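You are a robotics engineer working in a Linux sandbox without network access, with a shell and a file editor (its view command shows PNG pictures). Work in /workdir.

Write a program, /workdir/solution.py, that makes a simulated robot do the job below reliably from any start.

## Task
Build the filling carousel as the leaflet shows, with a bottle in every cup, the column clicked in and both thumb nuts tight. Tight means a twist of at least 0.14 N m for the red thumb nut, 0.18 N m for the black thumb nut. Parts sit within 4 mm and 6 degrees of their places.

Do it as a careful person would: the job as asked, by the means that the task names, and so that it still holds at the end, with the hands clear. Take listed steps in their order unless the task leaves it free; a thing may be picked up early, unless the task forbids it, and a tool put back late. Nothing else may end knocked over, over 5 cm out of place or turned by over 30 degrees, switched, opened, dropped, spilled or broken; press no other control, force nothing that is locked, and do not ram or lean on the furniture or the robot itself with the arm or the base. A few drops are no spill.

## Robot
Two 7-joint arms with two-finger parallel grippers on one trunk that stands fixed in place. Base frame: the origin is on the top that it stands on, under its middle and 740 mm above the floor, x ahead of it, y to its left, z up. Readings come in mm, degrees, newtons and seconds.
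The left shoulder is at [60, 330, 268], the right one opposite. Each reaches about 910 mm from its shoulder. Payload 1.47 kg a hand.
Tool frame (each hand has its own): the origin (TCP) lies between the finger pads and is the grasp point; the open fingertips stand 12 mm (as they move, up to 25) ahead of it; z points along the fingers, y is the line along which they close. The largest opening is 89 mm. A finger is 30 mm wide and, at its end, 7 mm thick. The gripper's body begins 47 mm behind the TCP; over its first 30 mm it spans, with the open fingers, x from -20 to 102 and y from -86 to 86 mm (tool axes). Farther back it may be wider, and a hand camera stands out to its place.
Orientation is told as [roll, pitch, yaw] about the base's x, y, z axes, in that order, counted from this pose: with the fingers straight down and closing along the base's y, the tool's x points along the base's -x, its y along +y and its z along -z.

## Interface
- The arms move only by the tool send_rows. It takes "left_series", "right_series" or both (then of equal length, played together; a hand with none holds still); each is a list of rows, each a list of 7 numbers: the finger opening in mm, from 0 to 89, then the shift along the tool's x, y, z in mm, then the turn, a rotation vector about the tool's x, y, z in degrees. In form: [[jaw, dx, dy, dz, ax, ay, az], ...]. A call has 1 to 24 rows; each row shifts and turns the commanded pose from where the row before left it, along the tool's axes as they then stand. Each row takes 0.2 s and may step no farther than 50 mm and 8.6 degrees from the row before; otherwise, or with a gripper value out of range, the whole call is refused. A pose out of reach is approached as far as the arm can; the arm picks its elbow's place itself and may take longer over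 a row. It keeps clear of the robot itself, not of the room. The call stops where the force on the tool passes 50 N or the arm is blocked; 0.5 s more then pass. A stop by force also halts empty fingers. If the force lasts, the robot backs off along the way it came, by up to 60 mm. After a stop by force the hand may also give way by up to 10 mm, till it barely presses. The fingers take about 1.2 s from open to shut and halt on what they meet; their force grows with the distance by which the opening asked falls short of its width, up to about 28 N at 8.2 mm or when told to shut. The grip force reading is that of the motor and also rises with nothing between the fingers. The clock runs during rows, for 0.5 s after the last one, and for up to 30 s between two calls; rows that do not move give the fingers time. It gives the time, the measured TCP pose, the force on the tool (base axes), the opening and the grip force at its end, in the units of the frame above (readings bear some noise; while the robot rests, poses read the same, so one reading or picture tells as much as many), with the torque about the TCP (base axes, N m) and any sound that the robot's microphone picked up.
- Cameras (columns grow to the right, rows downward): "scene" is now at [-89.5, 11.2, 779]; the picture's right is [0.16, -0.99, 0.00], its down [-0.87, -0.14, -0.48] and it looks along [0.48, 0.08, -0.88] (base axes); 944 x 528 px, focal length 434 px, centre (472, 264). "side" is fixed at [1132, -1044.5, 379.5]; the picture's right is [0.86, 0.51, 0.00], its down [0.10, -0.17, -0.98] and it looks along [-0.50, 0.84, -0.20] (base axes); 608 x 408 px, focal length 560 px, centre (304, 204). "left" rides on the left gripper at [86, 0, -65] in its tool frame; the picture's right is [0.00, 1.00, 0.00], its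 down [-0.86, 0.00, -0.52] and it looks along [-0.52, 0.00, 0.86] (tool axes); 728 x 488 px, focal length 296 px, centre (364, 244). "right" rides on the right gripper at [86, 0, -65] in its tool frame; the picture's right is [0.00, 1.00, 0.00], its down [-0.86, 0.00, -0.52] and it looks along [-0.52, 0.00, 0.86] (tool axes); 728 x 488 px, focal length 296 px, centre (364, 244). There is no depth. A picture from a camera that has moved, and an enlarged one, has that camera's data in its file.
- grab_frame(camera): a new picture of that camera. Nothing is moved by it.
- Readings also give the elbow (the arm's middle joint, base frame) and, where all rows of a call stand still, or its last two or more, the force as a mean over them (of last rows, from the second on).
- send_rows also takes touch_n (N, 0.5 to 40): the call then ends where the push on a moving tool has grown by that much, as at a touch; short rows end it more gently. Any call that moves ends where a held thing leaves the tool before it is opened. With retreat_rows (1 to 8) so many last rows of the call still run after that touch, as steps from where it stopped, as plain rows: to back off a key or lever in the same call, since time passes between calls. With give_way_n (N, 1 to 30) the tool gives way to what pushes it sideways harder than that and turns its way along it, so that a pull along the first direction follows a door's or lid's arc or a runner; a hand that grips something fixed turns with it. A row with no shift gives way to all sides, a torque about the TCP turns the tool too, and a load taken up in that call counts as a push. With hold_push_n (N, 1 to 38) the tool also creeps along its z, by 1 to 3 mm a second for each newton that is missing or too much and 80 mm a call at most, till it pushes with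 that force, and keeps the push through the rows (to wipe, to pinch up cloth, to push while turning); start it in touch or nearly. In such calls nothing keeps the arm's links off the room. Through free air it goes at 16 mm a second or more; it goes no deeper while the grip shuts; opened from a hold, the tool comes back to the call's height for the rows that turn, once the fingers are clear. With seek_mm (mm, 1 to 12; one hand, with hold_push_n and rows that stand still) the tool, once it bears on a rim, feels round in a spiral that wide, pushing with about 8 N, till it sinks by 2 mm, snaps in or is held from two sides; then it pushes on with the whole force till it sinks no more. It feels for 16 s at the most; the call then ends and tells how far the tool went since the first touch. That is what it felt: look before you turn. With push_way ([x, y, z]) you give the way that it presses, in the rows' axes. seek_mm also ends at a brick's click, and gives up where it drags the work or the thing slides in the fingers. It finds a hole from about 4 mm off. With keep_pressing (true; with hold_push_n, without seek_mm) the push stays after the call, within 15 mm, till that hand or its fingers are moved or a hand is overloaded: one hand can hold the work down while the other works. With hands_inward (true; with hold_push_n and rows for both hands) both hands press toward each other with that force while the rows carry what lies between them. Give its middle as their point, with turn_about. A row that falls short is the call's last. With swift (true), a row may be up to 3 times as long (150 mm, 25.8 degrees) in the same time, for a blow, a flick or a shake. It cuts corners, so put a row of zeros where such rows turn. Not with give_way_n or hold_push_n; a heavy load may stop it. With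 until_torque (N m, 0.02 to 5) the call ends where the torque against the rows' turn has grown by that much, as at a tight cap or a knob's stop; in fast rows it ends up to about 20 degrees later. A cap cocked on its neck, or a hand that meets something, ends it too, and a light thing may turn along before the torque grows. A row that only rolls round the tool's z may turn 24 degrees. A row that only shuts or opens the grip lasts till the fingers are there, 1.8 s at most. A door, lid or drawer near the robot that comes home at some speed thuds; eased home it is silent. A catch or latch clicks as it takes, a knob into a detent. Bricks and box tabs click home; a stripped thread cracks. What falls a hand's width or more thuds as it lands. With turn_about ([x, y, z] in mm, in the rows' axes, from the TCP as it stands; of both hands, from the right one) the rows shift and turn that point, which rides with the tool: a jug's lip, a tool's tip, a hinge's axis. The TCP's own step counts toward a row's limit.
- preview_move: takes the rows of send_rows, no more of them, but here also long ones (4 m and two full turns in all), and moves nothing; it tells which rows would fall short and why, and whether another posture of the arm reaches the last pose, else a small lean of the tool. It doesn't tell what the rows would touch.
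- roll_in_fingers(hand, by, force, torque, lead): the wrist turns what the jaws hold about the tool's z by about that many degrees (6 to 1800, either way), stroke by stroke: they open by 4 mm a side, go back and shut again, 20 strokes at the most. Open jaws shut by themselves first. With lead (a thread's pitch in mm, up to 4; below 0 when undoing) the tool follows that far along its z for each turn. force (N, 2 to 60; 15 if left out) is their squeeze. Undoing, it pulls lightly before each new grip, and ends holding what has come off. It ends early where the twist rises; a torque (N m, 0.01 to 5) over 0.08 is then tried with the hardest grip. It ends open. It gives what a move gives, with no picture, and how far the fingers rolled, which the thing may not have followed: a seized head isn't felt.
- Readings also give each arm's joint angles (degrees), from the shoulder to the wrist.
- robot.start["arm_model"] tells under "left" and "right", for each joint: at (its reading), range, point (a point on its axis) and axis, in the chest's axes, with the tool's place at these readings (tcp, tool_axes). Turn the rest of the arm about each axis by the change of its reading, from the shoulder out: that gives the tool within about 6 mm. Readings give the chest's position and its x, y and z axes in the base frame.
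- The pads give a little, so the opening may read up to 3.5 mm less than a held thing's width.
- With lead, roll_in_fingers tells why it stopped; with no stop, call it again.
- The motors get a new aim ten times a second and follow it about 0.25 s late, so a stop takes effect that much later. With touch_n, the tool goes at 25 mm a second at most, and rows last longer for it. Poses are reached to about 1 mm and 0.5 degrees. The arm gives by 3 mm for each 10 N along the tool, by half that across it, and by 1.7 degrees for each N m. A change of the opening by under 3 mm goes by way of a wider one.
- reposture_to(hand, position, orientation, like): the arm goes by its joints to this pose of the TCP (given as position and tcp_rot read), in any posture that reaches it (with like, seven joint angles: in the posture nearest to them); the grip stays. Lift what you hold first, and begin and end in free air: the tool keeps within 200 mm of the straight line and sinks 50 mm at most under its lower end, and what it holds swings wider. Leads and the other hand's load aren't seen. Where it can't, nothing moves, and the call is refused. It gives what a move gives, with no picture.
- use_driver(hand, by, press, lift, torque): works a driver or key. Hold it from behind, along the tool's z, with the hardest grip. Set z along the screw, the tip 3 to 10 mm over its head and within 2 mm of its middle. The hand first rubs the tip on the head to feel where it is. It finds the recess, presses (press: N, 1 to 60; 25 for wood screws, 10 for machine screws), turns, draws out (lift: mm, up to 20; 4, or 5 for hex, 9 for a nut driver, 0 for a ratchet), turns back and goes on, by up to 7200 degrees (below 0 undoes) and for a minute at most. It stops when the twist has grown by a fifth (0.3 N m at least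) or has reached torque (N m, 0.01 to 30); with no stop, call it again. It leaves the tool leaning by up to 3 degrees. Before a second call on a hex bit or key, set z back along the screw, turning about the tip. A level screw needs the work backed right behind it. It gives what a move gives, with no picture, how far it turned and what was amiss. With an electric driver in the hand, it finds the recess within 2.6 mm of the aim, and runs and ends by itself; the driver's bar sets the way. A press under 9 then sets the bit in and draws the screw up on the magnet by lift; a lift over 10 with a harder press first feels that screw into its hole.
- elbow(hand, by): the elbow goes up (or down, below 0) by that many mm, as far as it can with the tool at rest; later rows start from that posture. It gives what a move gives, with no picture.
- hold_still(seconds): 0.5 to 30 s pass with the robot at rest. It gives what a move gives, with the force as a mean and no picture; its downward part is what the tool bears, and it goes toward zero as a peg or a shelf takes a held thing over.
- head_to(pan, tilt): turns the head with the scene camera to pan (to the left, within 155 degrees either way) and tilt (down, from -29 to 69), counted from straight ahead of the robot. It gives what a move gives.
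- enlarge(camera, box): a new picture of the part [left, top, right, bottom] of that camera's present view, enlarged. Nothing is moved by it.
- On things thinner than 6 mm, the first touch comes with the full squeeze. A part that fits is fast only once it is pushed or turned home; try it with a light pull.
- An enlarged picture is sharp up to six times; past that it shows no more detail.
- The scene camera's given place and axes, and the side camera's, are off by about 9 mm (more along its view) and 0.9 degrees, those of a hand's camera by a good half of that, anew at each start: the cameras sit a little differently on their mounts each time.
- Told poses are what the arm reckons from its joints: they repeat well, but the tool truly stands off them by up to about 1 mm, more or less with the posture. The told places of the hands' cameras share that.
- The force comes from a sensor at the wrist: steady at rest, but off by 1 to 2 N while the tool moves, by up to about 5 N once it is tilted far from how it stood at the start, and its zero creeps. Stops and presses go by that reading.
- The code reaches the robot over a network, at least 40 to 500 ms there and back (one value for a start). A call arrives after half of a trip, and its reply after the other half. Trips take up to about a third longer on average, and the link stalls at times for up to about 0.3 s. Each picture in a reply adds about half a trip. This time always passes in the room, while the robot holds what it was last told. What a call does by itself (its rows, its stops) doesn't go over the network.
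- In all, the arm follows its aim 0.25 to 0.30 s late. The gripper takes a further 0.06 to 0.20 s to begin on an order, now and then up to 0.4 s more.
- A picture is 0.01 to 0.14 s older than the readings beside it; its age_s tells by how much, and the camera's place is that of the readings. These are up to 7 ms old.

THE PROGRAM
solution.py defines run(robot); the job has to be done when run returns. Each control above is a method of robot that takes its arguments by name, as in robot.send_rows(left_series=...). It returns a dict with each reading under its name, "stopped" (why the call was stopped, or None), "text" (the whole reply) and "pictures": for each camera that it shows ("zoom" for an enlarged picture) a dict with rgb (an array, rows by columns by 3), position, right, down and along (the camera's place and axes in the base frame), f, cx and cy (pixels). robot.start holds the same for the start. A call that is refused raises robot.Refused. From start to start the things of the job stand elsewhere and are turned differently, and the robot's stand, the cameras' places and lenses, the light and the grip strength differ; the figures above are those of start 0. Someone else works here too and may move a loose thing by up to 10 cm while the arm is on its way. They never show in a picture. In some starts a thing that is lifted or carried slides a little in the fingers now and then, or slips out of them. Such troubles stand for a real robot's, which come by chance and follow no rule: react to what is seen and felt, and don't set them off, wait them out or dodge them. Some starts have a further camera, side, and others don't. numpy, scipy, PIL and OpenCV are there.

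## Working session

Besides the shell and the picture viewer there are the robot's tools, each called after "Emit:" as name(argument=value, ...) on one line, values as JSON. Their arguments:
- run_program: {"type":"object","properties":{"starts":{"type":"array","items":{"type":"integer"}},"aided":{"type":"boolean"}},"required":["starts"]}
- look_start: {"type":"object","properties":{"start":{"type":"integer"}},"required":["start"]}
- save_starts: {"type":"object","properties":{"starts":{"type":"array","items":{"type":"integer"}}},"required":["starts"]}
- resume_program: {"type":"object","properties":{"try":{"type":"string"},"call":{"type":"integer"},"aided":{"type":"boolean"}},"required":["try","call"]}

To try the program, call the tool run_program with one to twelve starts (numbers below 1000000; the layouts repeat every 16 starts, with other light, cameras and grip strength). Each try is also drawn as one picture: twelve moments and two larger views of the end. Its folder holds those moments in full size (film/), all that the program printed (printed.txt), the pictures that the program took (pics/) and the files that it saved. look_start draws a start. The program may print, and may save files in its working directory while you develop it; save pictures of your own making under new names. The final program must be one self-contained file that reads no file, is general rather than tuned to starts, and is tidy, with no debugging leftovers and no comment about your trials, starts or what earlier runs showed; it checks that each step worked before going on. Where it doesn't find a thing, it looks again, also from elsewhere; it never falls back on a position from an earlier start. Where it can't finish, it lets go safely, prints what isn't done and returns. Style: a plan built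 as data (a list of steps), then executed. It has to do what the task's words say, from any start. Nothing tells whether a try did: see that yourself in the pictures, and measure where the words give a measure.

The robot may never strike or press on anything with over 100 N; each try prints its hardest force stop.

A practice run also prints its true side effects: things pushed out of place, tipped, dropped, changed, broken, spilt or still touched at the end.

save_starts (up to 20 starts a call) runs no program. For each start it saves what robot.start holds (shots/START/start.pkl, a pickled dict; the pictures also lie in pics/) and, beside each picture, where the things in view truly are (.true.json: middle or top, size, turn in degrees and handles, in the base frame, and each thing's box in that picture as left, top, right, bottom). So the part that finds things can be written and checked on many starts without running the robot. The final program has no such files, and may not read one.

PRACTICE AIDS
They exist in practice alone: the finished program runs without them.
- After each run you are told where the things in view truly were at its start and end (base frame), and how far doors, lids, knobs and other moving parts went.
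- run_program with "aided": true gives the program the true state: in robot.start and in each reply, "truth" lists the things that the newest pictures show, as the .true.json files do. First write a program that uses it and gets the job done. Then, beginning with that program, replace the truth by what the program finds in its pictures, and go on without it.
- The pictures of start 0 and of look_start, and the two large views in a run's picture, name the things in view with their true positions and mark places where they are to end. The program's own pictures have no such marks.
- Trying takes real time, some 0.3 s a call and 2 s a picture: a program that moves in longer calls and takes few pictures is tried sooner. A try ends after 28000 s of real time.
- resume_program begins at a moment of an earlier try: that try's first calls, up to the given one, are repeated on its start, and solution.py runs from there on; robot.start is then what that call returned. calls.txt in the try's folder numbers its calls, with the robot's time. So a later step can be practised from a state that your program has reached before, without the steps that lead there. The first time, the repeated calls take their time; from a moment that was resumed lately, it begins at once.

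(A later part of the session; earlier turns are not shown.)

```bash
cd /workdir; cat src/f_hand.py src/h_grasp.py
```

```text
# ---------------------------------------------------------------- moving a hand

WIDE = 89.0
TRAVEL_ROOM = 12.0
LINK_ROOM = 6.0
CAMERA = pose((86, 0, -65), np.array([[0, 1, 0], [-0.8566, 0, -0.516], [-0.516, 0, 0.8566]]).T)


def upright(x, y, z, yaw):
    return tool_pose((x, y, z), (0, 0, yaw))


class Hand:
    def __init__(self, robot, side, scene):
        self.robot, self.side, self.scene = robot, side, scene
        self.sign = 1 if side == "left" else -1
        self.joints = Joints(robot.start, side)
        self.home = upright(400, 470 * self.sign, 300, 90 * self.sign)
        self.other = None
        self.camera = Camera(side)
        self.load = self.hold = self.grip = self.base = None
        self.read(robot.start)
        self.aim, self.jaw = self.at, WIDE

    def read(self, reply):
        self.at = tool_pose(reply[self.side + "_position"], reply[self.side + "_tcp_rot"])
        self.q = np.array(reply[self.side + "_joint angles"], float)
        self.width = float(reply[self.side + "_width"])
        self.force = np.array(reply[self.side + "_force"], float)
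        self.moment = np.array(reply[self.side + "_moment"], float)
        return reply

    def call(self, control, **arguments):
        """Runs a control that takes this hand by name and may leave it anywhere."""
        reply = self.read(getattr(self.robot, control)(hand=self.side, **arguments))
        self.aim = self.at
        return reply

    def send(self, rows, **options):
        return self.read(self.robot.send_rows(**{self.side + "_series": [[float(v) for v in row] for row in rows]}, **options))

    def move(self, *goals, step=45.0, swing=8.4, **options):
        """Goes along straight lines through the goals; gives the last reply."""
        poses, last = [], self.aim
        for goal in goals:
            poses += [last] * bool(poses) + chain(last, [goal], step, swing)
            last = goal
        for first in range(0, len(poses), 24):
            part = poses[first:first + 24]
            reply = self.send([[self.jaw, *difference(A, B)] for A, B in zip([self.aim, *part], part)], **options)
            off = difference(part[-1], self.at)
            strayed = np.linalg.norm(off[:3]) > 2.5 or np.linalg.norm(off[3:]) > 1.5
            self.aim = self.at if strayed or reply["stopped"] else nudge(part[-1], 0.25 * off)
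            self.feel_load()
            if reply["stopped"]:
                break
        return reply

    def feel_load(self):
        """Makes sure that the fingers still hold what they took."""
        if self.load and self.width < self.grip.width - self.grip.give - 4:
            thing, self.load = self.load, None
            thing.pose = self.at @ self.hold
            raise Lost(f"the {thing.kind.name} slipped out of the fingers", thing)

    def go(self, *goals, **how):
        """A move that has to arrive."""
        reply = self.move(*goals, **how)
        if reply["stopped"] or gap(self.at, goals[-1]) > 5:
            raise Trouble(f"the {self.side} hand did not get there ({reply['stopped'] or 'out of reach'})")

    def open(self, opening):
        self.jaw = float(np.clip(opening, 0, WIDE))
        return self.send([[self.jaw, 0, 0, 0, 0, 0, 0]])

    def look(self, box=None):
        """A picture from this hand, or of the part of its view that the box holds."""
        if self.load:
            self.load.pose = self.at @ self.hold
        reply = self.robot.enlarge(camera=self.side, box=box) if box else self.robot.grab_frame(camera=self.side)
        links = link_balls(*self.joints.forward(self.q)[1:])[:3]
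        blockers = np.vstack([placed(self.at, finger_balls(self.width)), *links, self.other.body(), HEAD_POST])
        return View(reply["pictures"]["zoom" if box else self.side], self.camera, blockers)

    def box_round(self, at, radius):
        """The part of the picture that holds a ball, or None where that is nearly all of it."""
        whole = self.robot.start["pictures"][self.side]
        size = np.array(whole["rgb"].shape[1::-1])
        x, y, z = apply(inverse(nudge(self.at @ CAMERA, self.camera.mount)), at)
        if z < 1.2 * radius:
            return None
        half = size / size[1] * max(whole["f"] * radius * (x * x + y * y + z * z) / z ** 3, size[1] / 8)
        if half[1] > 0.42 * size[1]:
            return None
        middle = np.clip(np.array([x, y]) / z * whole["f"] + (whole["cx"], whole["cy"]), half, size - half)
        return [int(round(v)) for v in (*(middle - half), *(middle + half))]

    # ---- room

    def body(self):
        T, points, axes = self.joints.forward(self.q)
        return np.vstack([*link_balls(points, axes), placed(T, hand_balls(round(self.width))[::4])])

    def tool_balls(self, opening=None, load=None, hold=None):
        """The hand, with what it holds or is to hold, in the tool's frame."""
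        load, hold = (self.load, self.hold) if load is None else (load, hold)
        rows = hand_balls(round(max(self.width, self.jaw) if opening is None else opening))
        if load is None:
            return rows
        skin = apply(hold, load.kind.shape.skin)
        return np.vstack([rows, np.c_[skin, np.zeros(len(skin))]])

    def link_room(self, postures, tool):
        """The room of the links among the things, and of the arm to itself and to the other arm."""
        fixed = np.vstack([self.other.body(), HEAD_POST])
        coarse = np.vstack([tool[tool[:, 3] > 10], tool[tool[:, 3] <= 10][::8]])
        room, moving = 40.0, []
        for q in postures:
            T, points, axes = self.joints.forward(q)
            post, upper, fore, wrist = link_balls(points, axes)
            hand = placed(T, coarse)
            moving += [upper, fore, wrist]
            room = min(room, apart(np.vstack([upper, fore, wrist, hand]), fixed) - 15,
                       apart(np.vstack([fore, wrist, hand]), post), apart(np.vstack([wrist, hand]), upper),
                       apart(hand, fore))
        return min(room, float(self.scene.room(np.vstack(moving)).min()) - 6)

    def tool_room(self, poses, tool, skip=()):
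        """The least room of the hand at each of these poses."""
        rows = np.vstack([placed(T, tool) for T in poses])
        return self.scene.room(rows, (self.load, *skip)).reshape(len(poses), -1).min(1)

    def passes(self, poses, postures, tool, skip=()):
        """Whether a way is free; near its ends it may be as tight as the ends themselves."""
        rooms = self.tool_room(poses, tool, skip)
        places = np.array([T[:3, 3] for T in poses])
        need = np.full(len(poses), TRAVEL_ROOM)
        for end in (0, -1):
            need = np.minimum(need, rooms[end] - 1.5 + 0.1 * np.linalg.norm(places - places[end], axis=1))
        ends = self.link_room(postures[:1], tool)
        return (rooms >= need).all() and self.link_room(postures[::2] + postures[-1:], tool) >= min(LINK_ROOM, ends - 2)

    # ---- ways

    def line(self, q, goals, tool, skip=()):
        """The posture at the end of straight lines through the goals, or None where they are not free."""
        start = self.joints.forward(q)[0]
        poses = chain(start, goals, 18, 8)
        postures = self.joints.trace(q, poses)
        if postures and self.passes([start, *poses], [q, *postures], tool, skip):
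            return postures[-1]
        return None

    def arches(self, start, goal):
        """Ways over the things between two poses, lowest first, turning either way round."""
        whole = rotation_vector(goal[:3, :3] @ start[:3, :3].T)
        spins = [0] if abs(whole[2]) < 30 else [0, -360 * np.sign(whole[2])]
        opening = np.array([400, 250 * self.sign, 0])
        lowest = max(start[2, 3], goal[2, 3])
        for detour in (False, True):
            for height in lowest + np.array([0, 30, 60, 100, 150]):
                A, B = raised(start, height - start[2, 3]), raised(goal, height - goal[2, 3])
                for spin in spins:
                    middles = [pose(between(A, B, s)[:3, 3], (turn(Z, spin * s) @ between(A, B, s))[:3, :3]) for s in (1 / 3, 2 / 3)]
                    if detour:
                        middles = [pose((T[:3, 3] + opening + height * Z) / 2, T[:3, :3]) for T in middles]
                    way = [start, *([] if detour else [A]), *(middles if spin or detour else []), B, goal]
                    yield [T for before, T in zip(way, way[1:]) if np.abs(T - before).max() > 0.01] or [goal]

    def arch(self, q, goal, tool, then=(), skip=()):
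        """The first free way of straight lines from q to the goal after which the arm can go on through then."""
        start = self.joints.forward(q)[0]
        for way in self.arches(start, goal):
            end = self.line(q, way, tool, skip)
            if end is not None and self.can_go_on(end, then, tool):
                return way
        return None

    def can_go_on(self, q, then, tool):
        postures = self.joints.trace(q, chain(self.joints.forward(q)[0], then, 40, 8)) if then else [q]
        return bool(postures) and self.link_room([q, *postures[1::2], postures[-1]], tool) >= LINK_ROOM

    def postures(self, goal, tool, then=()):
        """The postures at the goal from which the arm can go on through then, best first."""
        def cost(q):
            return (-min(self.link_room([q], tool), 25) - 0.5 * min(self.joints.slack(q), 30)
                    + 0.04 * np.abs(q - self.q).sum() + 0.04 * abs(q[2]))
        return (q for q in sorted(self.joints.postures(goal), key=cost) if self.can_go_on(q, then, tool))

    def swings_free(self, way, tool):
        for a, b in zip(way, way[1:]):
            postures = list(np.linspace(a, b, int(np.abs(b - a).max() / 4) + 2))
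            if not self.passes([self.joints.forward(q)[0] for q in postures], postures, tool):
                return False
        return True

    def swing_way(self, q, tool):
        """Postures through which the joints can turn from where they are to q."""
        def above(q, height):
            T = self.joints.forward(q)[0]
            return self.joints.solve(raised(T, max(height - T[2, 3], 30)), q)

        def outward(q):
            return self.joints.solve(pose((400, 300 * self.sign, 320), self.joints.forward(q)[0][:3, :3]), q)

        def stops(q):
            return [[]] + [[v] for v in (above(q, 230), above(q, 330), outward(q)) if v is not None and self.joints.slack(v) > 3]

        ways = [[self.q, *a, *b, q] for a in stops(self.q) for b in stops(q)]
        ways.sort(key=lambda way: np.abs(np.diff(way, axis=0)).sum() + 30 * len(way))
        return next((way[1:] for way in ways if self.swings_free(way, tool)), None)

    def travel(self, goal, then=(), posture=None):
        """Takes the hand to the goal through free air, in a posture from which it can go on through then."""
        tool = self.tool_balls()
        near = gap(self.at, goal) < 150 and np.linalg.norm(difference(self.at, goal)[3:]) < 100
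        way = self.arch(self.q, goal, tool, then) if self.load or (near and posture is None) else None
        if way:
            return self.go(*way, step=35 if self.load else 48)
        for q in itertools.chain([] if posture is None else [posture], self.postures(goal, tool, then)):
            way = self.swing_way(q, tool)
            if way:
                return self.swing(way, goal)
        way = self.arch(self.q, goal, tool, then)
        if not way:
            raise Trouble(f"the {self.side} hand has no free way")
        self.go(*way)

    def swing(self, way, goal):
        """Turns the joints through these postures, in pieces short enough to stay on the checked way."""
        pieces = [q for a, b in zip([self.q, *way], way)
                  for q in np.linspace(a, b, int(np.abs((b - a) * (1, 1, 1, 1, 0.7, 0.7, 0.4)).max() / 50) + 2)[1:]]
        for q in pieces:
            T = goal if q is pieces[-1] else self.joints.forward(q)[0]
            try:
                reply = self.call("reposture_to", position=T[:3, 3].tolist(), orientation=tool_rot(T).tolist(), like=q.tolist())
            except self.robot.Refused as refusal:
                raise Trouble(f"the {self.side} arm cannot take that posture ({refusal})")
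            self.feel_load()
            if reply["stopped"] or gap(self.at, T) > 5:
                raise Trouble(f"the {self.side} arm did not get there ({reply['stopped'] or 'out of reach'})")
            self.aim = T

    def parked(self):
        return gap(self.at, self.home) < 20

    def park(self):
        if not self.parked():
            self.travel(self.home)


# ---------------------------------------------------------------- choosing a grasp

PAD_HALF, PAD_LENGTH = 13.0, 32.0
STEEPEST = 68.0
PLAY = 3.5


@dataclass(eq=False)
class Family:
    """Tool poses in a part's frame that differ only by a shift, each with a cost for how poorly it holds."""
    grip: Grip
    tools: np.ndarray
    costs: np.ndarray


@dataclass(eq=False)
class Grasp:
    """tool: the tool's pose in the part's frame. posture: that in which the arm comes up to the part."""
    grip: Grip
    tool: np.ndarray
    cost: float
    posture: np.ndarray


def placed_all(poses, rows):
    points = np.einsum("nij,kj->nki", poses[:, :3, :3], rows[:, :3]) + poses[:, None, :3, 3]
    return np.c_[points.reshape(-1, 3), np.tile(rows[:, 3], len(poses))]


@lru_cache(maxsize=None)
def family(kind, grip, azimuth, lean):
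    """The ways to lay the pads on a grip from this direction without meeting the rest of the part."""
    length, tip = grip.high - grip.low, fingertip(grip.width)
    frame = shift(grip.x) @ turn(Z, azimuth)
    facing = turn(Y, lean) @ pose(axes=DOWN) @ shift(z=-tip)
    heights = np.arange(grip.low - 12.5, grip.high + 13, 1.5 if length < 30 else 5)
    tools = np.array([frame @ shift(x, 0, z) @ facing for x in np.arange(-20, 21, 4) for z in heights])
    backs = np.linalg.inv(tools)
    line = placed_all(backs, np.c_[apply(frame, np.outer(np.linspace(grip.low, grip.high, 41), Z)), np.zeros(41)]).reshape(len(tools), 41, 4)
    held = (np.abs(line[..., 0]) < PAD_HALF) & (line[..., 2] < tip) & (line[..., 2] > tip - PAD_LENGTH)
    overlap, full = held.mean(1) * length, min(length, 22)
    centre = (line * held[..., None]).sum(1) / (held.sum(1)[:, None] + 1e-9)
    weight = np.linalg.norm(np.cross(backs[:, :3] @ np.r_[kind.shape.middle, 1] - centre[:, :3], backs[:, :3, 2]), axis=1)
    costs = (6 * np.maximum(1 - overlap / full, 0) + 0.1 * np.abs(centre[:, 0]) + 0.03 * weight + 0.03 * (tip - centre[:, 2])
             + 0.03 * np.abs(np.sin(np.radians(lean))) * np.linalg.norm(backs[:, :3] @ np.r_[kind.shape.middle, 1] - centre[:, :3], axis=1)
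             + 2 * kind.grips.index(grip))
    keep = np.flatnonzero(overlap >= 0.45 * full)
    rows = placed_all(tools[keep], np.vstack([hand_balls(round(grip.width + 2 * k)) for k in (2, PLAY + 1)]))
    room = (kind.shape.distance(rows[:, :3]) - rows[:, 3]).reshape(len(keep), -1).min(1) if len(keep) else np.zeros(0)
    costs[keep] += 2 * np.maximum(1.5 - room, 0)
    keep = keep[room > 0.5]
    return Family(grip, tools[keep], costs[keep])


def directions(kind):
    for grip in kind.grips:
        period = 360 / (kind.symmetry or 360)
        for azimuth in np.arange(0, period, 360 / (grip.sides or 24)):
            for lean in range(-180, 180, 15):
                yield grip, float(azimuth + grip.phase), lean


def slant_cost(parts, tool):
    """For each pose of the part, a cost for how far from straight down the tool then points."""
    _, roll, down = -(parts @ tool)[:, 2, :3].T
    slant = np.degrees(np.arccos(np.clip(down, -1, 1)))
    return np.where((slant < STEEPEST) & (np.abs(roll) < 0.5), (slant / 20) ** 1.5 + 3 * np.abs(roll), np.inf)


def crowding(scene, thing, parts, group):
    """For each pose of the part and each tool pose, a cost for how slanted the hand is and how little room it has."""
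    slants = slant_cost(parts, group.tools[0])
    rows = np.vstack([hand_balls(round(group.grip.width + 2 * k))[::step] for k, step in ((0, 3), (PLAY, 1))])
    rows[:, 3] += np.where(rows[:, 3] > 8, 3, 0)
    costs = np.full((len(parts), len(group.tools)), np.inf)
    for k in np.flatnonzero(np.isfinite(slants)):
        tools = parts[k] @ group.tools
        coarse = scene.room(placed_all(tools, BODY_BALLS), [thing]).reshape(len(tools), -1).min(1)
        some = np.flatnonzero(coarse > 3)
        if len(some):
            room = scene.room(placed_all(tools[some], rows), [thing]).reshape(len(some), -1).min(1)
            costs[k, some] = np.where(room > 0.6, slants[k] + 2.5 / np.maximum(room, 0.6) + 10 / coarse[some], np.inf)
    return costs


def stand_off(thing, T):
    """How far the tool has to go back from T for the fingertips to be well clear of the part."""
    return float(fingertip(20) - apply(inverse(T) @ thing.pose, thing.kind.shape.skin)[:, 2].min().clip(-20, 20) + 14)


def fetch_poses(thing, T):
    """From where the hand looks, from where it closes in, where it grips, and where it lifts the part to."""
    back = stand_off(thing, T)
    return [backed(T, back + 45), backed(T, back), T, raised(T, 40)]


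def set_poses(T, rise):
    """From where the hand lowers the part, where it lets go, and where it backs off to."""
    return [raised(T, rise + 25), T, backed(T, 60)]


def posture_for(hand, thing, grip, poses):
    """A posture at the first of the poses from which the arm can go through the others, or None."""
    tool = hand_balls(round(grip.width + 2 * PLAY))
    if hand.tool_room(chain(poses[0], poses[1:], 8, 8), tool, [thing]).min() < 0.5:
        return None
    return next(hand.postures(poses[0], tool, poses[1:]), None)


def pose_costs(hand, thing, parts, group):
    turning = 0.3 * (1 - (parts @ group.tools[0])[:, :3, 0] @ hand.at[:3, 0])
    return crowding(hand.scene, thing, parts, group) + turning[:, None]


def choose_grasp(hand, thing, ends, rise, suits):
    """The best grasp with which this hand can take the thing and lower it by rise into one of the ends, or None.

    suits tells of a grip and a lean whether they will do.
    """
    kind, ends = thing.kind, np.reshape(ends, (-1, 4, 4))
    level = np.eye(4) if kind.symmetry else turn(Z, np.degrees(np.arctan2(thing.pose[2, 1], thing.pose[2, 0])))
    starts = np.array([thing.pose @ level @ T for T in kind.turns()])
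    ranked = []
    for grip, azimuth, lean in directions(kind):
        tool = turn(Z, azimuth) @ turn(Y, lean) @ pose(axes=DOWN)
        least = slant_cost(starts, tool).min() + slant_cost(ends, tool).min(initial=np.inf) + 2 * kind.grips.index(grip)
        if np.isfinite(least) and suits(grip, lean):
            ranked.append((least, (grip, azimuth, lean)))
    best = None
    for least, direction in sorted(ranked, key=lambda entry: entry[0]):
        if best and least + 3 >= best.cost:
            break
        group = family(kind, *direction)
        if len(group.tools):
            best = best_of_family(hand, thing, group, starts, ends, rise, best)
    return best


def best_of_family(hand, thing, group, starts, ends, rise, best):
    takes = pose_costs(hand, thing, starts, group)
    leaves = pose_costs(hand, thing, ends, group) if np.isfinite(takes).any() else takes
    while True:
        total = group.costs + takes.min(0) + leaves.min(0)
        k = total.argmin()
        if total[k] >= (best.cost if best else np.inf):
            return best
        i, j = takes[:, k].argmin(), leaves[:, k].argmin()
        q = posture_for(hand, thing, group.grip, fetch_poses(thing, starts[i] @ group.tools[k]))
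        if q is None:
            takes[i] = np.inf
        elif posture_for(hand, thing, group.grip, set_poses(ends[j] @ group.tools[k], rise)) is None:
            leaves[j] = np.inf
        else:
            return Grasp(group.grip, inverse(thing.pose) @ starts[i] @ group.tools[k], total[k], q)


def choose_end(hand, ends, rise):
    """The one of the ends into which the hand can best lower what it holds, or None."""
    ends, tool = np.reshape(ends, (-1, 4, 4)), inverse(hand.hold)
    if not hand.load.kind.symmetry:
        ends = ends @ turn(Z, -np.degrees(np.arctan2(-tool[0, 1], tool[1, 1])))
    costs = pose_costs(hand, hand.load, ends, Family(hand.grip, tool[None], np.zeros(1)))[:, 0]
    for k in np.argsort(costs)[:np.isfinite(costs).sum()]:
        if posture_for(hand, hand.load, hand.grip, set_poses(ends[k] @ tool, rise)) is not None:
            return ends[k]
    return None


def free_spots(hand, thing):
    """A few flat and open spots that are handy for this hand and near the thing."""
    scene, radius = hand.scene, thing.kind.shape.radius
    spots = scene.floor(grid((340, -480), (580, 480), 12))
    rings = [apply(turn(Z, a), reach * X) for a in range(0, 360, 30) for reach in (radius / 2, radius + 8)]
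    flat = np.all([(np.abs(scene.floor(spots + ring)[:, 2] - spots[:, 2]) < 1) & (scene.point_room(spots + ring + 3 * Z, [thing]) > 2.5)
                   for ring in rings], axis=0)
    room = np.min([scene.point_room(spots + ring + 45 * Z, [thing]) for ring in rings], axis=0)
    costs = 0.02 * np.linalg.norm(spots - thing.middle, axis=1) + 0.03 * np.linalg.norm(spots - (450, 230 * hand.sign, 0), axis=1) - room / 2
    costs[~flat | (spots[:, 2] > 5)] = np.inf
    for _ in range(2):
        if np.isfinite(costs.min()):
            best = spots[costs.argmin()]
            costs[np.linalg.norm(spots - best, axis=1) < 70] = np.inf
            yield best


def rest_ends(hand, thing, rest):
    """The poses in which a part can take this rest at a free spot."""
    spins = [np.eye(4)] if abs(rest[2, 2]) > 0.99 else thing.kind.turns()[::1 if thing.kind.symmetry else 12]
    return [shift(*spot) @ turn(Z, yaw) @ rest @ spin for spot in free_spots(hand, thing) for yaw in range(0, 360, 30) for spin in spins]
```

```bash
cd /workdir; cat src/i_work.py src/j_plan.py
```

```text
# ---------------------------------------------------------------- taking a part

def close_look(hand, thing, T=None):
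    shape = thing.kind.shape
    return hand.look(hand.box_round(apply(thing.pose if T is None else T, shape.middle), shape.radius + 8))


def track(scene, thing, views):
    """Refits a loose part to views that were just taken."""
    kind, hidden = thing.kind, scene.hider(thing)
    T = settle(scene, views, kind, thing.pose, hidden, spread=(4, 4, 2, 3, 3, 4), reaches=(6, 3, 1.5, 0.8))
    score, seen = likeness(views[-1:], kind, T, hidden)
    if score < LIKELY and seen > 0.3:
        raise Lost(f"the {kind.name} is not where it was", thing)
    thing.pose = T


def widest_opening(hand, thing, width, poses):
    """An opening with as much play round the part as its neighbours allow."""
    def room(play):
        rows = placed_all(np.array(chain(poses[0], poses[1:], 4, 8)), hand_balls(round(width + 2 * play)))
        own = thing.kind.shape.distance(apply(inverse(thing.pose), rows[:, :3])) - rows[:, 3]
        return min(hand.scene.room(rows, [thing]).min(), own.min())

    enough = min(room(PLAY) - 0.3, 2.5)
    return width + 2 * next((play for play in (10, 7, 5) if room(play) >= enough), PLAY)


def pick(hand, thing, grasp):
    def poses():
        return fetch_poses(thing, thing.pose @ grasp.tool)

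    name, width, planned = thing.kind.name, grasp.grip.width, thing.pose
    opening = widest_opening(hand, thing, width, poses()[1:3])
    hand.open(opening)
    hand.travel(poses()[0], poses()[1:], grasp.posture)
    views = [close_look(hand, thing)]
    track(hand.scene, thing, views)
    if thing.kind.shape.stray(planned, thing.pose) > 7:
        raise Trouble(f"the {name} lies otherwise than it seemed")
    hand.go(poses()[1])
    views.append(close_look(hand, thing))
    track(hand.scene, thing, views)
    near, T, up = poses()[1:]
    hand.go(near)
    hand.move(T, touch_n=7)
    if gap(hand.at, T) < 2.5:
        hand.open(0)
    if not -3.6 - grasp.grip.give < hand.width - width < 2.5:
        hand.open(opening)
        hand.move(backed(hand.aim, gap(near, hand.aim) + 20))
        raise Lost(f"the fingers did not get the {name}", thing)
    hand.load, hand.hold, hand.grip = thing, inverse(grasp.tool), grasp.grip
    hand.go(up, step=20)


# ---------------------------------------------------------------- setting a part

@dataclass(eq=False)
class Step:
    """seat: the part's pose on the thing onto which it goes. rise: how far above the seat it is still free.
    drop: how far above the seat it is let go. twist: the least torque for a nut. part: set once the step is done."""
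    action: Callable
    kind: Kind
    onto: Kind
    seat: np.ndarray
    rise: float
    drop: float = 0.0
    twist: float = 0.0
    part: Thing = None

    def suits(self, grip, lean):
        return not grip.give and not (self.twist and lean)


def blended(old, new, shape, noise, share):
    """A new measurement, drawn toward the old one where the two differ by no more than noise."""
    return new if shape.stray(old, new) > noise else between(old, new, share)


def check_hold(hand):
    """Measures how the part sits in the fingers."""
    thing, kind, hidden = hand.load, hand.load.kind, hand.scene.hider(hand.load)
    views, pads = [close_look(hand, thing, hand.at @ hand.hold)], hand.at @ shift(z=15)
    spin = 3 if kind.symmetry and not hand.grip.sides else 0.2

    def fitted(dx, dz, pitch):
        start = nudge(pads, (dx, 0, dz, 0, pitch, 0)) @ inverse(pads) @ thing.pose
        T = fit(views, kind.shape, start, (2.5, 0.2, 2.5, 0.3, 3, spin), hidden, (5, 2.5, 1.2, 0.6), pads)
        return likeness(views, kind, T, hidden)[0], T

    score, T = fitted(0, 0, 0)
    if score < SURE or kind.shape.stray(thing.pose, T) > 3:
        others = [fitted(*slide) for slide in itertools.product((-6, 0, 6), (-5, 0, 5, 10), (-10, 0, 10))]
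        score, T = max([(score + 0.03, T), *others], key=lambda pair: pair[0])
    if score < 0.8 * LIKELY:
        raise Trouble(f"the {kind.name} does not sit in the fingers as it should")
    thing.pose = blended(thing.pose, T, kind.shape, 2.5, 0.5)
    hand.hold = inverse(hand.at) @ thing.pose


def check_base(hand, onto):
    """Measures the base, with all that is built on it, and the part that is to take the next one."""
    scene, base = hand.scene, hand.scene.one(BASE)
    views, hidden = [hand.look()], scene.hider(base)
    T = fit(views, BASE.shape, base.pose, (3, 3, 0, 0, 0, 1), hidden, (5, 2.5, 1.2))
    score, seen = agreement(views, BASE.shape, T, hidden)
    if score < LIKELY and seen > 0.3:
        raise Lost("the base is not where it was", base)
    if views[0].frame[2, 2] < -0.6 and score > LIKELY:
        hand.base = blended(base.pose, T, BASE.shape, 5, 0.35)
        scene.move_base(hand.base)
    if onto is not base:
        views, shape, hidden = [close_look(hand, onto)], onto.kind.shape, scene.hider(onto)
        T = fit(views, shape, onto.pose, (1, 1, 0.2, 0.2, 0.2, 2), hidden, (3, 1.5, 0.7))
        if agreement(views, shape, T, hidden)[0] > LIKELY:
            onto.pose = blended(onto.pose, T, shape, 3, 0.6)


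def seek(hand, push):
    """Feels round for the hole while pressing straight down."""
    down = -Z @ hand.at[:3, :3]
    reply = hand.send([[hand.jaw, 0, 0, 0, 0, 0, 0]] * 6, hold_push_n=push, seek_mm=4, push_way=down.tolist())
    hand.aim = hand.at
    hand.feel_load()
    return reply


def sink(hand, T):
    """Lowers the part by touch to just past the tool pose T; gives how far above T it came to rest."""
    hand.move(raised(hand.aim, T[2, 3] - 3.5 - hand.aim[2, 3]), touch_n=6)
    return hand.at[2, 3] - T[2, 3]


def insert(hand, step, T):
    for _ in range(4):
        before = hand.at[2, 3]
        if sink(hand, T) < 2.2:
            return
        seek(hand, 10)
        if hand.at[2, 3] - T[2, 3] < 2.2:
            return
        if hand.at[2, 3] > before - 1.5:
            break
    raise Trouble(f"the {step.kind.name} does not go down onto its seat")


def lock(hand, step, T):
    """Dips the pin into the nearest notch, draws the turntable by it over the hole, and inserts it."""
    scene, turntable = hand.scene, hand.scene.one(TURNTABLE)
    turntable.pose = fit([hand.look()], TURNTABLE.shape, turntable.pose, (0.5, 0.5, 0, 0, 0, 8), scene.hider(turntable), (10, 5, 2.5, 1))
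    stud = scene.one(BASE).pose @ STUD
    askew = wrap(heading(inverse(stud) @ turntable.pose), 60)
    if abs(askew) > 1:
        notch = stud @ turn(Z, askew) @ inverse(stud) @ T
        hand.go(raised(notch, step.rise + 4), step=20)
        insert(hand, step, raised(notch, 15.5))
        hand.go(raised(T, 13), step=3, swing=2)
    insert(hand, step, T)
    turntable.pose = stud @ shift(z=turntable.pose[2, 3])


def click(hand, step, T):
    """Pushes the column home, and tries it with a light pull."""
    for push in (25, 32, 36):
        sink(hand, T)
        seek(hand, push)
        if hand.at[2, 3] - T[2, 3] < 4:
            home = hand.at
            holds = hand.move(raised(home, 6), touch_n=5)["stopped"]
            hand.go(home)
            if holds:
                return
    raise Trouble("the column does not click in")


def screw(hand, step, T):
    """Runs the nut down its thread and pulls it tight."""
    if sink(hand, T) > step.rise + 1.5:
        seek(hand, 8)
    if hand.at[2, 3] - T[2, 3] > step.rise + 1.5:
        raise Trouble(f"the {step.kind.name} does not find its thread")
    thing, hand.load = hand.load, None
    for _ in range(6):
        stopped = hand.call("roll_in_fingers", by=1800, force=15, torque=1.2 * step.twist, lead=PITCH)["stopped"]
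        hand.jaw = hand.width
        if stopped or hand.at[2, 3] < T[2, 3] - 1:
            break
    thing.pose = hand.at @ hand.hold
    if hand.at[2, 3] - T[2, 3] > 3 or not any(tighten(hand, step.twist) for _ in range(3)):
        raise Trouble(f"the {step.kind.name} does not come tight")


def tighten(hand, twist):
    """Turns the nut on with the hardest grip; gives whether the wrist felt well more than the twist."""
    start, rest, most = hand.aim, hand.moment[2], 0.0
    opening = hand.jaw
    hand.open(0)
    for _ in range(20):
        hand.move(hand.aim @ turn(Z, 2.5))
        most = max(most, hand.moment[2] - rest)
        if most > 1.45 * twist:
            break
    hand.open(opening)
    hand.go(start)
    return most > 1.15 * twist


def let_go(hand, thing):
    hand.load = None
    hand.open(max(hand.jaw, hand.grip.width + 2 * PLAY))
    hand.go(backed(hand.aim, stand_off(thing, hand.at) + 20), step=20)


def seat_poses(scene, step):
    seat = raised(scene.one(step.onto).pose @ step.seat, step.drop)
    return [seat @ T for T in step.kind.turns() if T[2, 2] > 0]


def place(hand, step):
    """Takes the held part to its seat, does the step's action, lets go and looks whether it sits."""
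    scene, thing, onto = hand.scene, hand.load, hand.scene.one(step.onto)
    scene.move_base(hand.base)
    end = choose_end(hand, seat_poses(scene, step), step.rise)
    if end is None:
        raise Trouble(f"the {step.kind.name} cannot be set as it is held")
    seat = inverse(onto.pose) @ end
    above, *then = set_poses(end @ inverse(hand.hold), step.rise)
    hand.travel(above, then)
    check_hold(hand)
    check_base(hand, onto)
    T = onto.pose @ seat @ inverse(hand.hold)
    hand.go(raised(T, step.rise + 25))
    hand.go(raised(T, step.rise + 4), step=20)
    step.action(hand, step, T)
    thing.pose = onto.pose @ step.seat
    let_go(hand, thing)
    check_seat(hand, thing)
    thing.built, step.part = True, thing


def check_seat(hand, thing):
    kind, hidden = thing.kind, hand.scene.hider(thing)
    views = [close_look(hand, thing)]
    T = fit(views, kind.shape, thing.pose, (1.5, 1.5, 2, 2, 2, 3), hidden, (5, 2.5, 1.2, 0.6))
    score, seen = likeness(views, kind, T, hidden)
    off = difference(thing.pose @ shift(*kind.shape.middle), T @ shift(*kind.shape.middle))
    if seen > 0.2 and score < LIKELY:
        raise Lost(f"the {kind.name} is not on its seat", thing)
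    if np.linalg.norm(off[:3]) > 4 or np.linalg.norm(off[3:]) > 5:
        thing.pose = T
        raise Trouble(f"the {kind.name} sits askew")


def put_down(hand, rests=None):
    """Sets what the hand holds on a free spot, in the first of the rests that the hold allows."""
    thing = hand.load
    ends = (choose_end(hand, rest_ends(hand, thing, rest), 10) for rest in rests or thing.kind.rests())
    end = next((end for end in ends if end is not None), None)
    if end is None:
        raise Trouble(f"there is no spot for the {thing.kind.name}")
    above, *then = set_poses(end @ inverse(hand.hold), 10)
    hand.travel(above, then)
    with suppress(Trouble):
        check_hold(hand)
    T = end @ inverse(hand.hold)
    hand.go(raised(T, 22))
    hand.move(raised(T, -6), touch_n=3)
    thing.pose = hand.at @ hand.hold
    let_go(hand, thing)
    track(hand.scene, thing, [close_look(hand, thing)])


# ---------------------------------------------------------------- one step

def next_part(scene, hands, kind):
    """The loose part of this kind that has the most room round it; it is searched for where none is known."""
    for _ in range(2):
        if not scene.loose(kind):
            look_everywhere(scene, hands)
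    if not scene.loose(kind):
        raise Trouble(f"the {kind.name} was not found")
    return max(scene.loose(kind), key=lambda thing: thing.middle[0])


def in_turn(hands, thing):
    """Each hand, the nearer first, with the other one out of the way."""
    for hand in sorted(hands, key=lambda hand: -hand.sign * thing.middle[1]):
        hand.other.park()
        yield hand


def take(scene, hands, step, thing):
    """Picks the part up in a grasp that can set it; gives the hand, or None where there is no such grasp."""
    for hand in in_turn(hands, thing):
        grasp = choose_grasp(hand, thing, seat_poses(scene, step), step.rise, step.suits)
        if grasp:
            pick(hand, thing, grasp)
            return hand
    return None


def move_aside(hands, thing):
    """Takes the part to an open spot and sets it there as upright as one grasp allows."""
    for rest in sorted(thing.kind.rests(), key=lambda rest: -rest[2, 2]):
        for hand in in_turn(hands, thing):
            grasp = choose_grasp(hand, thing, rest_ends(hand, thing, rest), 10, lambda grip, lean: True)
            if grasp:
                pick(hand, thing, grasp)
                return put_down(hand, [rest])
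    raise Trouble(f"neither hand can take the {thing.kind.name}")


def back_off(hand):
    """Takes the hand up out of whatever it was doing."""
    if not hand.load and hand.jaw < hand.width + 3:
        hand.open(hand.width + 8)
    hand.aim = hand.at
    if hand.load:
        hand.move(raised(hand.at, max(min(175 - (hand.at @ hand.hold)[2, 3], 120), 0) if near_base(hand) else 0), step=15)
    else:
        hand.move(backed(hand.at, 40), step=20)


def near_base(hand):
    return np.linalg.norm((hand.at[:3, 3] - hand.scene.one(BASE).middle)[:2]) < 130


def recover(scene, hands, trouble):
    for hand in hands:
        if not hand.parked():
            back_off(hand)
    if isinstance(trouble, Lost) and trouble.thing.kind in PARTS:
        scene.things.remove(trouble.thing)
        look_round(scene, hands, trouble.thing.middle)


def carry_out(scene, hands, step):
    """Does one step, trying again in other ways where something goes wrong; gives whether it is done."""
    troubles, failed_here = [], 0
    for _ in range(10):
        try:
            while troubles:
                recover(scene, hands, troubles.pop())
            hand = next((hand for hand in hands if hand.load), None)
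            if hand and failed_here >= 2:
                put_down(hand)
                continue
            if not hand:
                thing, failed_here = next_part(scene, hands, step.kind), 0
                hand = take(scene, hands, step, thing)
                if not hand:
                    move_aside(hands, thing)
                    continue
            failed_here += 1
            place(hand, step)
            return True
        except Trouble as trouble:
            print(f"{step.kind.name}: {trouble}")
            troubles.append(trouble)
    return False


# ---------------------------------------------------------------- the plan

def make_plan():
    return [
        Step(insert, RING, BASE, STUD @ shift(z=PLATE_TOP), rise=43, drop=2),
        Step(insert, TURNTABLE, BASE, STUD @ shift(z=19), rise=41),
        Step(screw, RED_NUT, BASE, STUD @ shift(z=50), rise=9, twist=0.14),
        Step(lock, PIN, BASE, PIN_HOLE @ shift(z=3.5), rise=22),
        *[Step(insert, BOTTLE, TURNTABLE, cup, rise=19) for cup in CUPS],
        Step(click, COLUMN, BASE, SOCKET @ shift(z=15), rise=30),
        Step(insert, TUBE, COLUMN, shift(z=34.3), rise=112),
        Step(insert, ARM, COLUMN, shift(z=104.4), rise=42),
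        Step(screw, BLACK_NUT, COLUMN, shift(z=134.5), rise=9, twist=0.18),
        Step(insert, FUNNEL, ARM, ARM_HOLE @ shift(z=-15.3), rise=28),
        Step(insert, STRAINER, FUNNEL, shift(z=52), rise=7),
        Step(insert, LID, STRAINER, shift(z=12), rise=7),
    ]


def run(robot):
    scene = Scene()
    left, right = hands = Hand(robot, "left", scene), Hand(robot, "right", scene)
    left.other, right.other = right, left
    plan = make_plan()
    survey(scene, hands)
    for step in plan:
        if not carry_out(scene, hands, step):
            break
    for hand in hands:
        hand.park()
    print("not done:", [step.kind.name for step in plan if not step.part])
```

```bash
cd /workdir; cat src/d_vision.py
```

```text
# ---------------------------------------------------------------- pictures

class Camera:
    """What has been learnt about one camera: how it sits off its told place, and its colour for grey."""

    def __init__(self, name):
        self.name = name
        self.mount = np.zeros(6)
        self.white = np.ones(3)


class View:
    """One picture with its camera's place; blockers are the robot's balls at that moment."""

    def __init__(self, picture, camera, blockers=None):
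        self.camera, self.rgb, self.f = camera, picture["rgb"], picture["f"]
        self.centre = np.array([picture["cx"], picture["cy"]]) - 0.5
        self.size = np.array(self.rgb.shape[1::-1])
        left, _, right = np.linalg.svd(np.array([picture["right"], picture["down"], picture["along"]]).T)
        self.told = pose(picture["position"], left @ right)
        self.blockers = np.zeros((0, 4)) if blockers is None else blockers
        self.update()

    @cached_property
    def halved(self):
        view = copy.copy(self)
        view.__dict__ = {name: vars(self)[name] for name in ("camera", "told", "blockers")}
        view.rgb = cv2.resize(self.rgb[:self.size[1] // 2 * 2, :self.size[0] // 2 * 2], None, fx=0.5, fy=0.5, interpolation=cv2.INTER_AREA)
        view.f, view.centre, view.size = self.f / 2, (self.centre - 0.5) / 2, self.size // 2
        view.update()
        return view

    def at_most(self, scale, point):
        """This view, shrunk till it has no more than so many pixels to the millimetre at the point."""
        return self.halved.at_most(scale, point) if self.scale(point) > scale and self.size[1] > 100 else self

    def update(self):
        if "halved" in vars(self):
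            self.halved.update()
        self.frame = nudge(self.told, self.camera.mount)
        self.back, self.eye = inverse(self.frame), self.frame[:3, 3]
        self.depths = np.full(self.size[::-1] // 4 + 1, 1e4, np.float32)
        local = placed(self.back, self.blockers)
        local = local[local[:, 2] > local[:, 3] + 8]
        for x, y, z, radius in local[np.argsort(-local[:, 2])]:
            spot = np.array([x, y]) / z * self.f + self.centre
            reach = radius * self.f * np.sqrt(np.hypot(np.hypot(x, y), z) / z) / np.sqrt(z * z - radius * radius) + 2
            if (np.abs(spot - self.size / 2) < self.size / 2 + reach).all():
                cv2.circle(self.depths, tuple(int(v) for v in spot), int(reach), float(z), -1, shift=2)

    def project(self, points):
        local = apply(self.back, points)
        return local[..., :2] / np.maximum(local[..., 2:], 1) * self.f + self.centre

    def scale(self, point):
        """Pixels to the millimetre at this point."""
        return self.f / np.maximum(apply(self.back, point)[..., 2], 20)

    def shows(self, points, margin=4):
        """Which points lie in the picture and not behind the robot."""
        pixels, depth = self.project(points), apply(self.back, points)[..., 2]
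        inside = (pixels > margin).all(-1) & (pixels < self.size - 1 - margin).all(-1) & (depth > 20)
        return inside & (depth < lookup(self.depths, pixels / 4))

    @cached_property
    def slopes(self):
        image = cv2.GaussianBlur(np.sqrt(self.rgb.astype(np.float32) + 4) * 16, (0, 0), 0.8)
        return [cv2.Scharr(image, cv2.CV_32F, *order) / 32 for order in ((1, 0), (0, 1))]

    @cached_property
    def grain(self):
        """The slope at which an edge counts half."""
        return max(2.5 * float(np.median(np.sqrt(sum(s[::4, ::4] ** 2 for s in self.slopes).sum(2)))), 2.0)

    @cached_property
    def field(self):
        """At each pixel, how clear its edge is (length) and twice the direction of its slope (angle)."""
        doubled = ((self.slopes[0] + 1j * self.slopes[1]) ** 2).sum(2)
        return (doubled / (np.abs(doubled) + self.grain ** 2)).astype(np.complex64)

    @cached_property
    def busy(self):
        return cv2.GaussianBlur(np.abs(self.field), (0, 0), 3)

    def tints(self, pixels):
        """Hue, saturation and brightness at these pixels."""
        rgb = lookup(self.smooth, pixels).reshape(1, -1, 3) / self.camera.white
        return cv2.cvtColor(rgb.astype(np.float32), cv2.COLOR_RGB2HSV)[0].T

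    @cached_property
    def smooth(self):
        return cv2.blur(self.rgb, (3, 3))

    def edges_across(self, pixels, normals, reach):
        """For each pixel, the offsets along its normal of the clearest edges within reach, and how clear they are."""
        stride = max(0.5, reach / 24)
        offsets = np.arange(-reach - stride, reach + 1.5 * stride, stride)
        probes = (pixels[:, None] + normals[:, None] * offsets[:, None]).astype(np.float32)
        along = np.c_[-normals[:, 1], normals[:, 0]][:, None].astype(np.float32)
        dx, dy = (sum(cv2.remap(s, probes + k * along, None, cv2.INTER_LINEAR) for k in (-1.5, 0, 1.5)) / 3 for s in self.slopes)
        nx, ny = normals.T[:, :, None, None].astype(np.float32)
        across, lengthwise = ((dx * nx + dy * ny) ** 2).sum(2), ((dx * ny - dy * nx) ** 2).sum(2)
        slope = np.sqrt(across)
        peak = (slope[:, 1:-1] >= slope[:, 2:]) & (slope[:, 1:-1] > slope[:, :-2])
        clear = np.maximum(across - 2 * lengthwise, 0) / (across + self.grain ** 2) * (0.6 + 0.4 * slope / (slope + 5 * self.grain))
        clear = clear[:, 1:-1] * peak
        best = np.argsort(-clear, axis=1)[:, :5]
        before, top, after = (np.take_along_axis(slope, best + k, 1) for k in range(3))
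        fine = np.clip((before - after) / np.minimum(before - 2 * top + after, -1e-6), -1, 1) * stride / 2
        return offsets[best + 1] + fine, np.take_along_axis(clear, best, 1)


def lookup(image, pixels):
    columns = np.clip(pixels[..., 0] + 0.5, 0, image.shape[1] - 1).astype(np.intp)
    rows = np.clip(pixels[..., 1] + 0.5, 0, image.shape[0] - 1).astype(np.intp)
    return image[rows, columns]


def seen_edges(view, shape, T, hidden=None):
    """The shape's edge points that the view shows (in the shape's frame), with their pixels and normals."""
    points, tangents = shape.edges(apply(inverse(T), view.eye))
    placed_points = apply(T, points)
    keep = view.shows(placed_points)
    if hidden and keep.any():
        keep[keep] = ~hidden(placed_points[keep], view.eye)
    pixels = view.project(placed_points[keep])
    along = unit(view.project(apply(T, points[keep] + 0.1 * tangents[keep])) - pixels)
    return points[keep], pixels, np.c_[-along[:, 1], along[:, 0]], len(points)


def evenness(normals):
    """Weights that let edges of a rare direction count for more than those of a common one."""
    alike = np.abs(normals @ normals[::max(1, len(normals) // 60)].T) ** 8
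    weights = 1 / np.sqrt(alike.mean(1) + 0.03)
    return weights / weights.sum()


def slide_rates(view, points, normals):
    """How far each point's pixel goes along its normal for each mm that the point moves, in the camera's axes."""
    local = apply(view.back, points)
    rates = np.c_[normals, -(normals * local[:, :2]).sum(1) / local[:, 2]]
    return rates * view.f / local[:, 2:], local


# ---------------------------------------------------------------- fitting a shape to pictures

def fit(views, shape, start, spread, hidden=None, reaches=(5.0, 2.0, 0.8), axes=None, mount=False):
    """The pose near start at which the shape's edges lie best on those in the views.

    spread: how far the pose may plausibly be off, as three shifts and three turns, along the axes of the
    frame axes (the base's, at the shape's middle, unless given). With mount, the camera's seat is fitted too.
    """
    axes = pose(apply(start, shape.middle)) if axes is None else axes
    stiffness = np.r_[1 / np.maximum(spread, 1e-3) ** 2, [1 / 4 ** 2, 1 / 4 ** 2, 1 / 9 ** 2, 3, 3, 3] * mount]
    camera, inside = views[0].camera, inverse(axes) @ start
    state = np.r_[np.zeros(6), camera.mount if mount else []]
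    for reach in reaches:
        moved = nudge(axes, state)
        T, blocks = moved @ inside, []
        for view in views:
            view = view.at_most(max(14 / reach, 1.5), apply(T, shape.middle))
            points, pixels, normals, _ = seen_edges(view, shape, T, hidden)
            if len(points) < 8:
                continue
            scale = float(view.scale(apply(T, shape.middle)))
            offsets, clear = view.edges_across(pixels, normals, max(2.0, reach * scale))
            rates, local = slide_rates(view, apply(T, points), normals)
            pull = rates @ (view.back @ moved)[:3, :3]
            columns = [pull, np.radians(np.cross(apply(inside, points), pull))]
            columns += [-rates, -np.radians(np.cross(local, rates))] * mount
            sharp = np.full(len(points), np.hypot(0.5, 0.2 * scale))
            blocks.append((np.hstack(columns), offsets, clear, sharp, np.full(len(points), reach * scale / 2)))
        if not blocks:
            break
        rates, offsets, clear, sharp, wide = (np.concatenate(part) for part in zip(*blocks))
        step = np.zeros(len(state))
        for share in (1, 1, 0.8, 0.65, 0.5, 0.4, 0.4):
            window = np.maximum(wide * share, sharp)
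            votes = clear * np.exp(-0.5 * ((offsets - (rates @ step)[:, None]) / window[:, None]) ** 2)
            total = votes.sum(1)
            weights = total / (total + 0.15) / (8 * window * sharp)
            wanted = (votes * offsets).sum(1) / (total + 1e-9)
            step = np.linalg.solve(rates.T @ (rates * weights[:, None]) + np.diag(stiffness),
                                   rates.T @ (weights * wanted) - stiffness * state)
        state = state + step
        if mount:
            camera.mount = state[6:]
            for view in views:
                view.update()
    return nudge(axes, state) @ inside


@lru_cache(maxsize=None)
def template(shape, azimuth, elevation):
    """A thinned set of the edges that are seen from far off in this direction, with their weights."""
    way = apply(turn(Z, azimuth) @ turn(Y, -elevation), X)
    points, tangents = shape.edges(shape.middle + max(400, 2 * shape.radius) * way)
    every = max(1, len(points) // int(50 + shape.radius))
    points, tangents = points[::every], tangents[::every]
    return points, tangents, evenness(unit(np.cross(tangents, way)))


def sweep(view, shape, T, spots):
    """How well the shape's edges agree with the view when it is shifted from T by each of these nearby spots."""
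    centre = spots.mean(0)
    way = unit(apply(inverse(T), view.eye - centre) - shape.middle)
    points, tangents, weights = template(shape, 15 * round(np.degrees(np.arctan2(way[1], way[0])) / 15),
                                         10 * round(np.degrees(np.arcsin(way[2])) / 10))
    ends = [view.project(apply(T, points + k * tangents) + centre) for k in (0, 1)]
    along = unit(ends[1] - ends[0]) @ (1, 1j)
    local = (apply(view.back @ T, points).astype(np.float32).T[:, None]
             + (spots @ view.back[:3, :3].T).astype(np.float32).T[:, :, None])
    near = np.float32(view.f) / np.maximum(local[2], 1)
    pixels = np.stack([local[0] * near + np.float32(view.centre[0]), local[1] * near + np.float32(view.centre[1])], -1)
    found = cv2.remap(view.field.view(np.float32).reshape(*view.field.shape, 2), pixels, None, cv2.INTER_LINEAR)
    return (found.view(np.complex64)[..., 0] @ (-np.conj(along) ** 2 * weights).astype(np.complex64)).real


def choose_views(views, weights, most):
    """The weights (views by places) with all set to zero but the best few for each place, one from each standpoint."""
    weights = weights + 1e-6 * np.arange(len(views))[:, None] * (weights > 0)
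    eyes = np.array([view.eye for view in views])
    weights = weights * (weights >= np.array([weights[same].max(0) for same in cdist(eyes, eyes) < 5]))
    return weights * (weights >= np.sort(weights, axis=0)[-min(most, len(views))])


def best_views(views, points, most=6):
    """The views that show these points best."""
    weights = np.array([[view.shows(points).mean() ** 2 * np.sqrt(view.scale(points.mean(0)))] for view in views])
    return [view for view, weight in zip(views, choose_views(views, weights, most)[:, 0]) if weight > 0.02]


def search(views, shape, stances, spots, most, hidden=None):
    """The best poses of the shape, as (score, pose), over all stances shifted by all spots."""
    tiles = np.unique(spots[:, :2] // 120, axis=0, return_inverse=True)[1].ravel()
    middles = spots + np.mean([apply(T, shape.middle) for T in stances], axis=0)
    ends = middles[:, None] + min(0.6 * shape.radius, 30) * np.array([0 * X, X, -X, Y, -Y, Z])
    weights = np.array([view.shows(ends).mean(1) ** 3 * np.sqrt(np.minimum(view.scale(middles), 1.5)) for view in views])
    for view, weight in zip(views, weights if hidden else ()):
        weight[weight > 0] *= ~hidden(middles[weight > 0], view.eye)
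    weights = choose_views(views, weights * (weights > 0.1), 4)
    scores = np.zeros((len(stances), len(spots)), np.float32)
    for view, weight in zip(views, weights):
        for tile in np.unique(tiles[weight > 0]):
            some = np.flatnonzero((tiles == tile) & (weight > 0))
            coarse = view.at_most(1.3, middles[some].mean(0))
            for k, T in enumerate(stances):
                scores[k, some] += weight[some] * sweep(coarse, shape, T, spots[some])
    scores /= weights.sum(0) + 0.3
    top, found = scores.max(0), []
    while len(found) < most and top.max() > 0:
        best = top.argmax()
        found.append((float(top[best]), shift(*spots[best]) @ stances[scores[:, best].argmax()]))
        top[np.linalg.norm(spots - spots[best], axis=1) < 12] = 0
    return found


def grid(low, high, step):
    xs, ys = np.meshgrid(*(np.arange(a, b + step / 2, step) for a, b in zip(low, high)))
    return np.c_[xs.ravel(), ys.ravel(), np.zeros(xs.size)]


def agreement(views, shape, T, hidden=None):
    """How well the shape's edges are borne out at T (about 0 by chance, 1 at best), and in how many whole views."""
    total = weight = seen = 0.0
    for view in views:
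        view = view.at_most(3.0, apply(T, shape.middle))
        points, pixels, normals, whole = seen_edges(view, shape, T, hidden)
        if len(points) >= max(8, 0.15 * whole):
            scale = float(view.scale(apply(T, shape.middle)))
            slack = max(0.5, 0.3 * scale)
            doubled = (normals @ (1, 1j)) ** 2
            found = np.max([(lookup(view.field, pixels + k * slack * normals) * doubled.conj()).real for k in (-1, 0, 1)], axis=0)
            share = len(points) / whole * min(scale, 1.5)
            total, weight, seen = total + share * (found @ evenness(normals)), weight + share, seen + len(points) / whole
    return total / (weight + 0.1), seen
```

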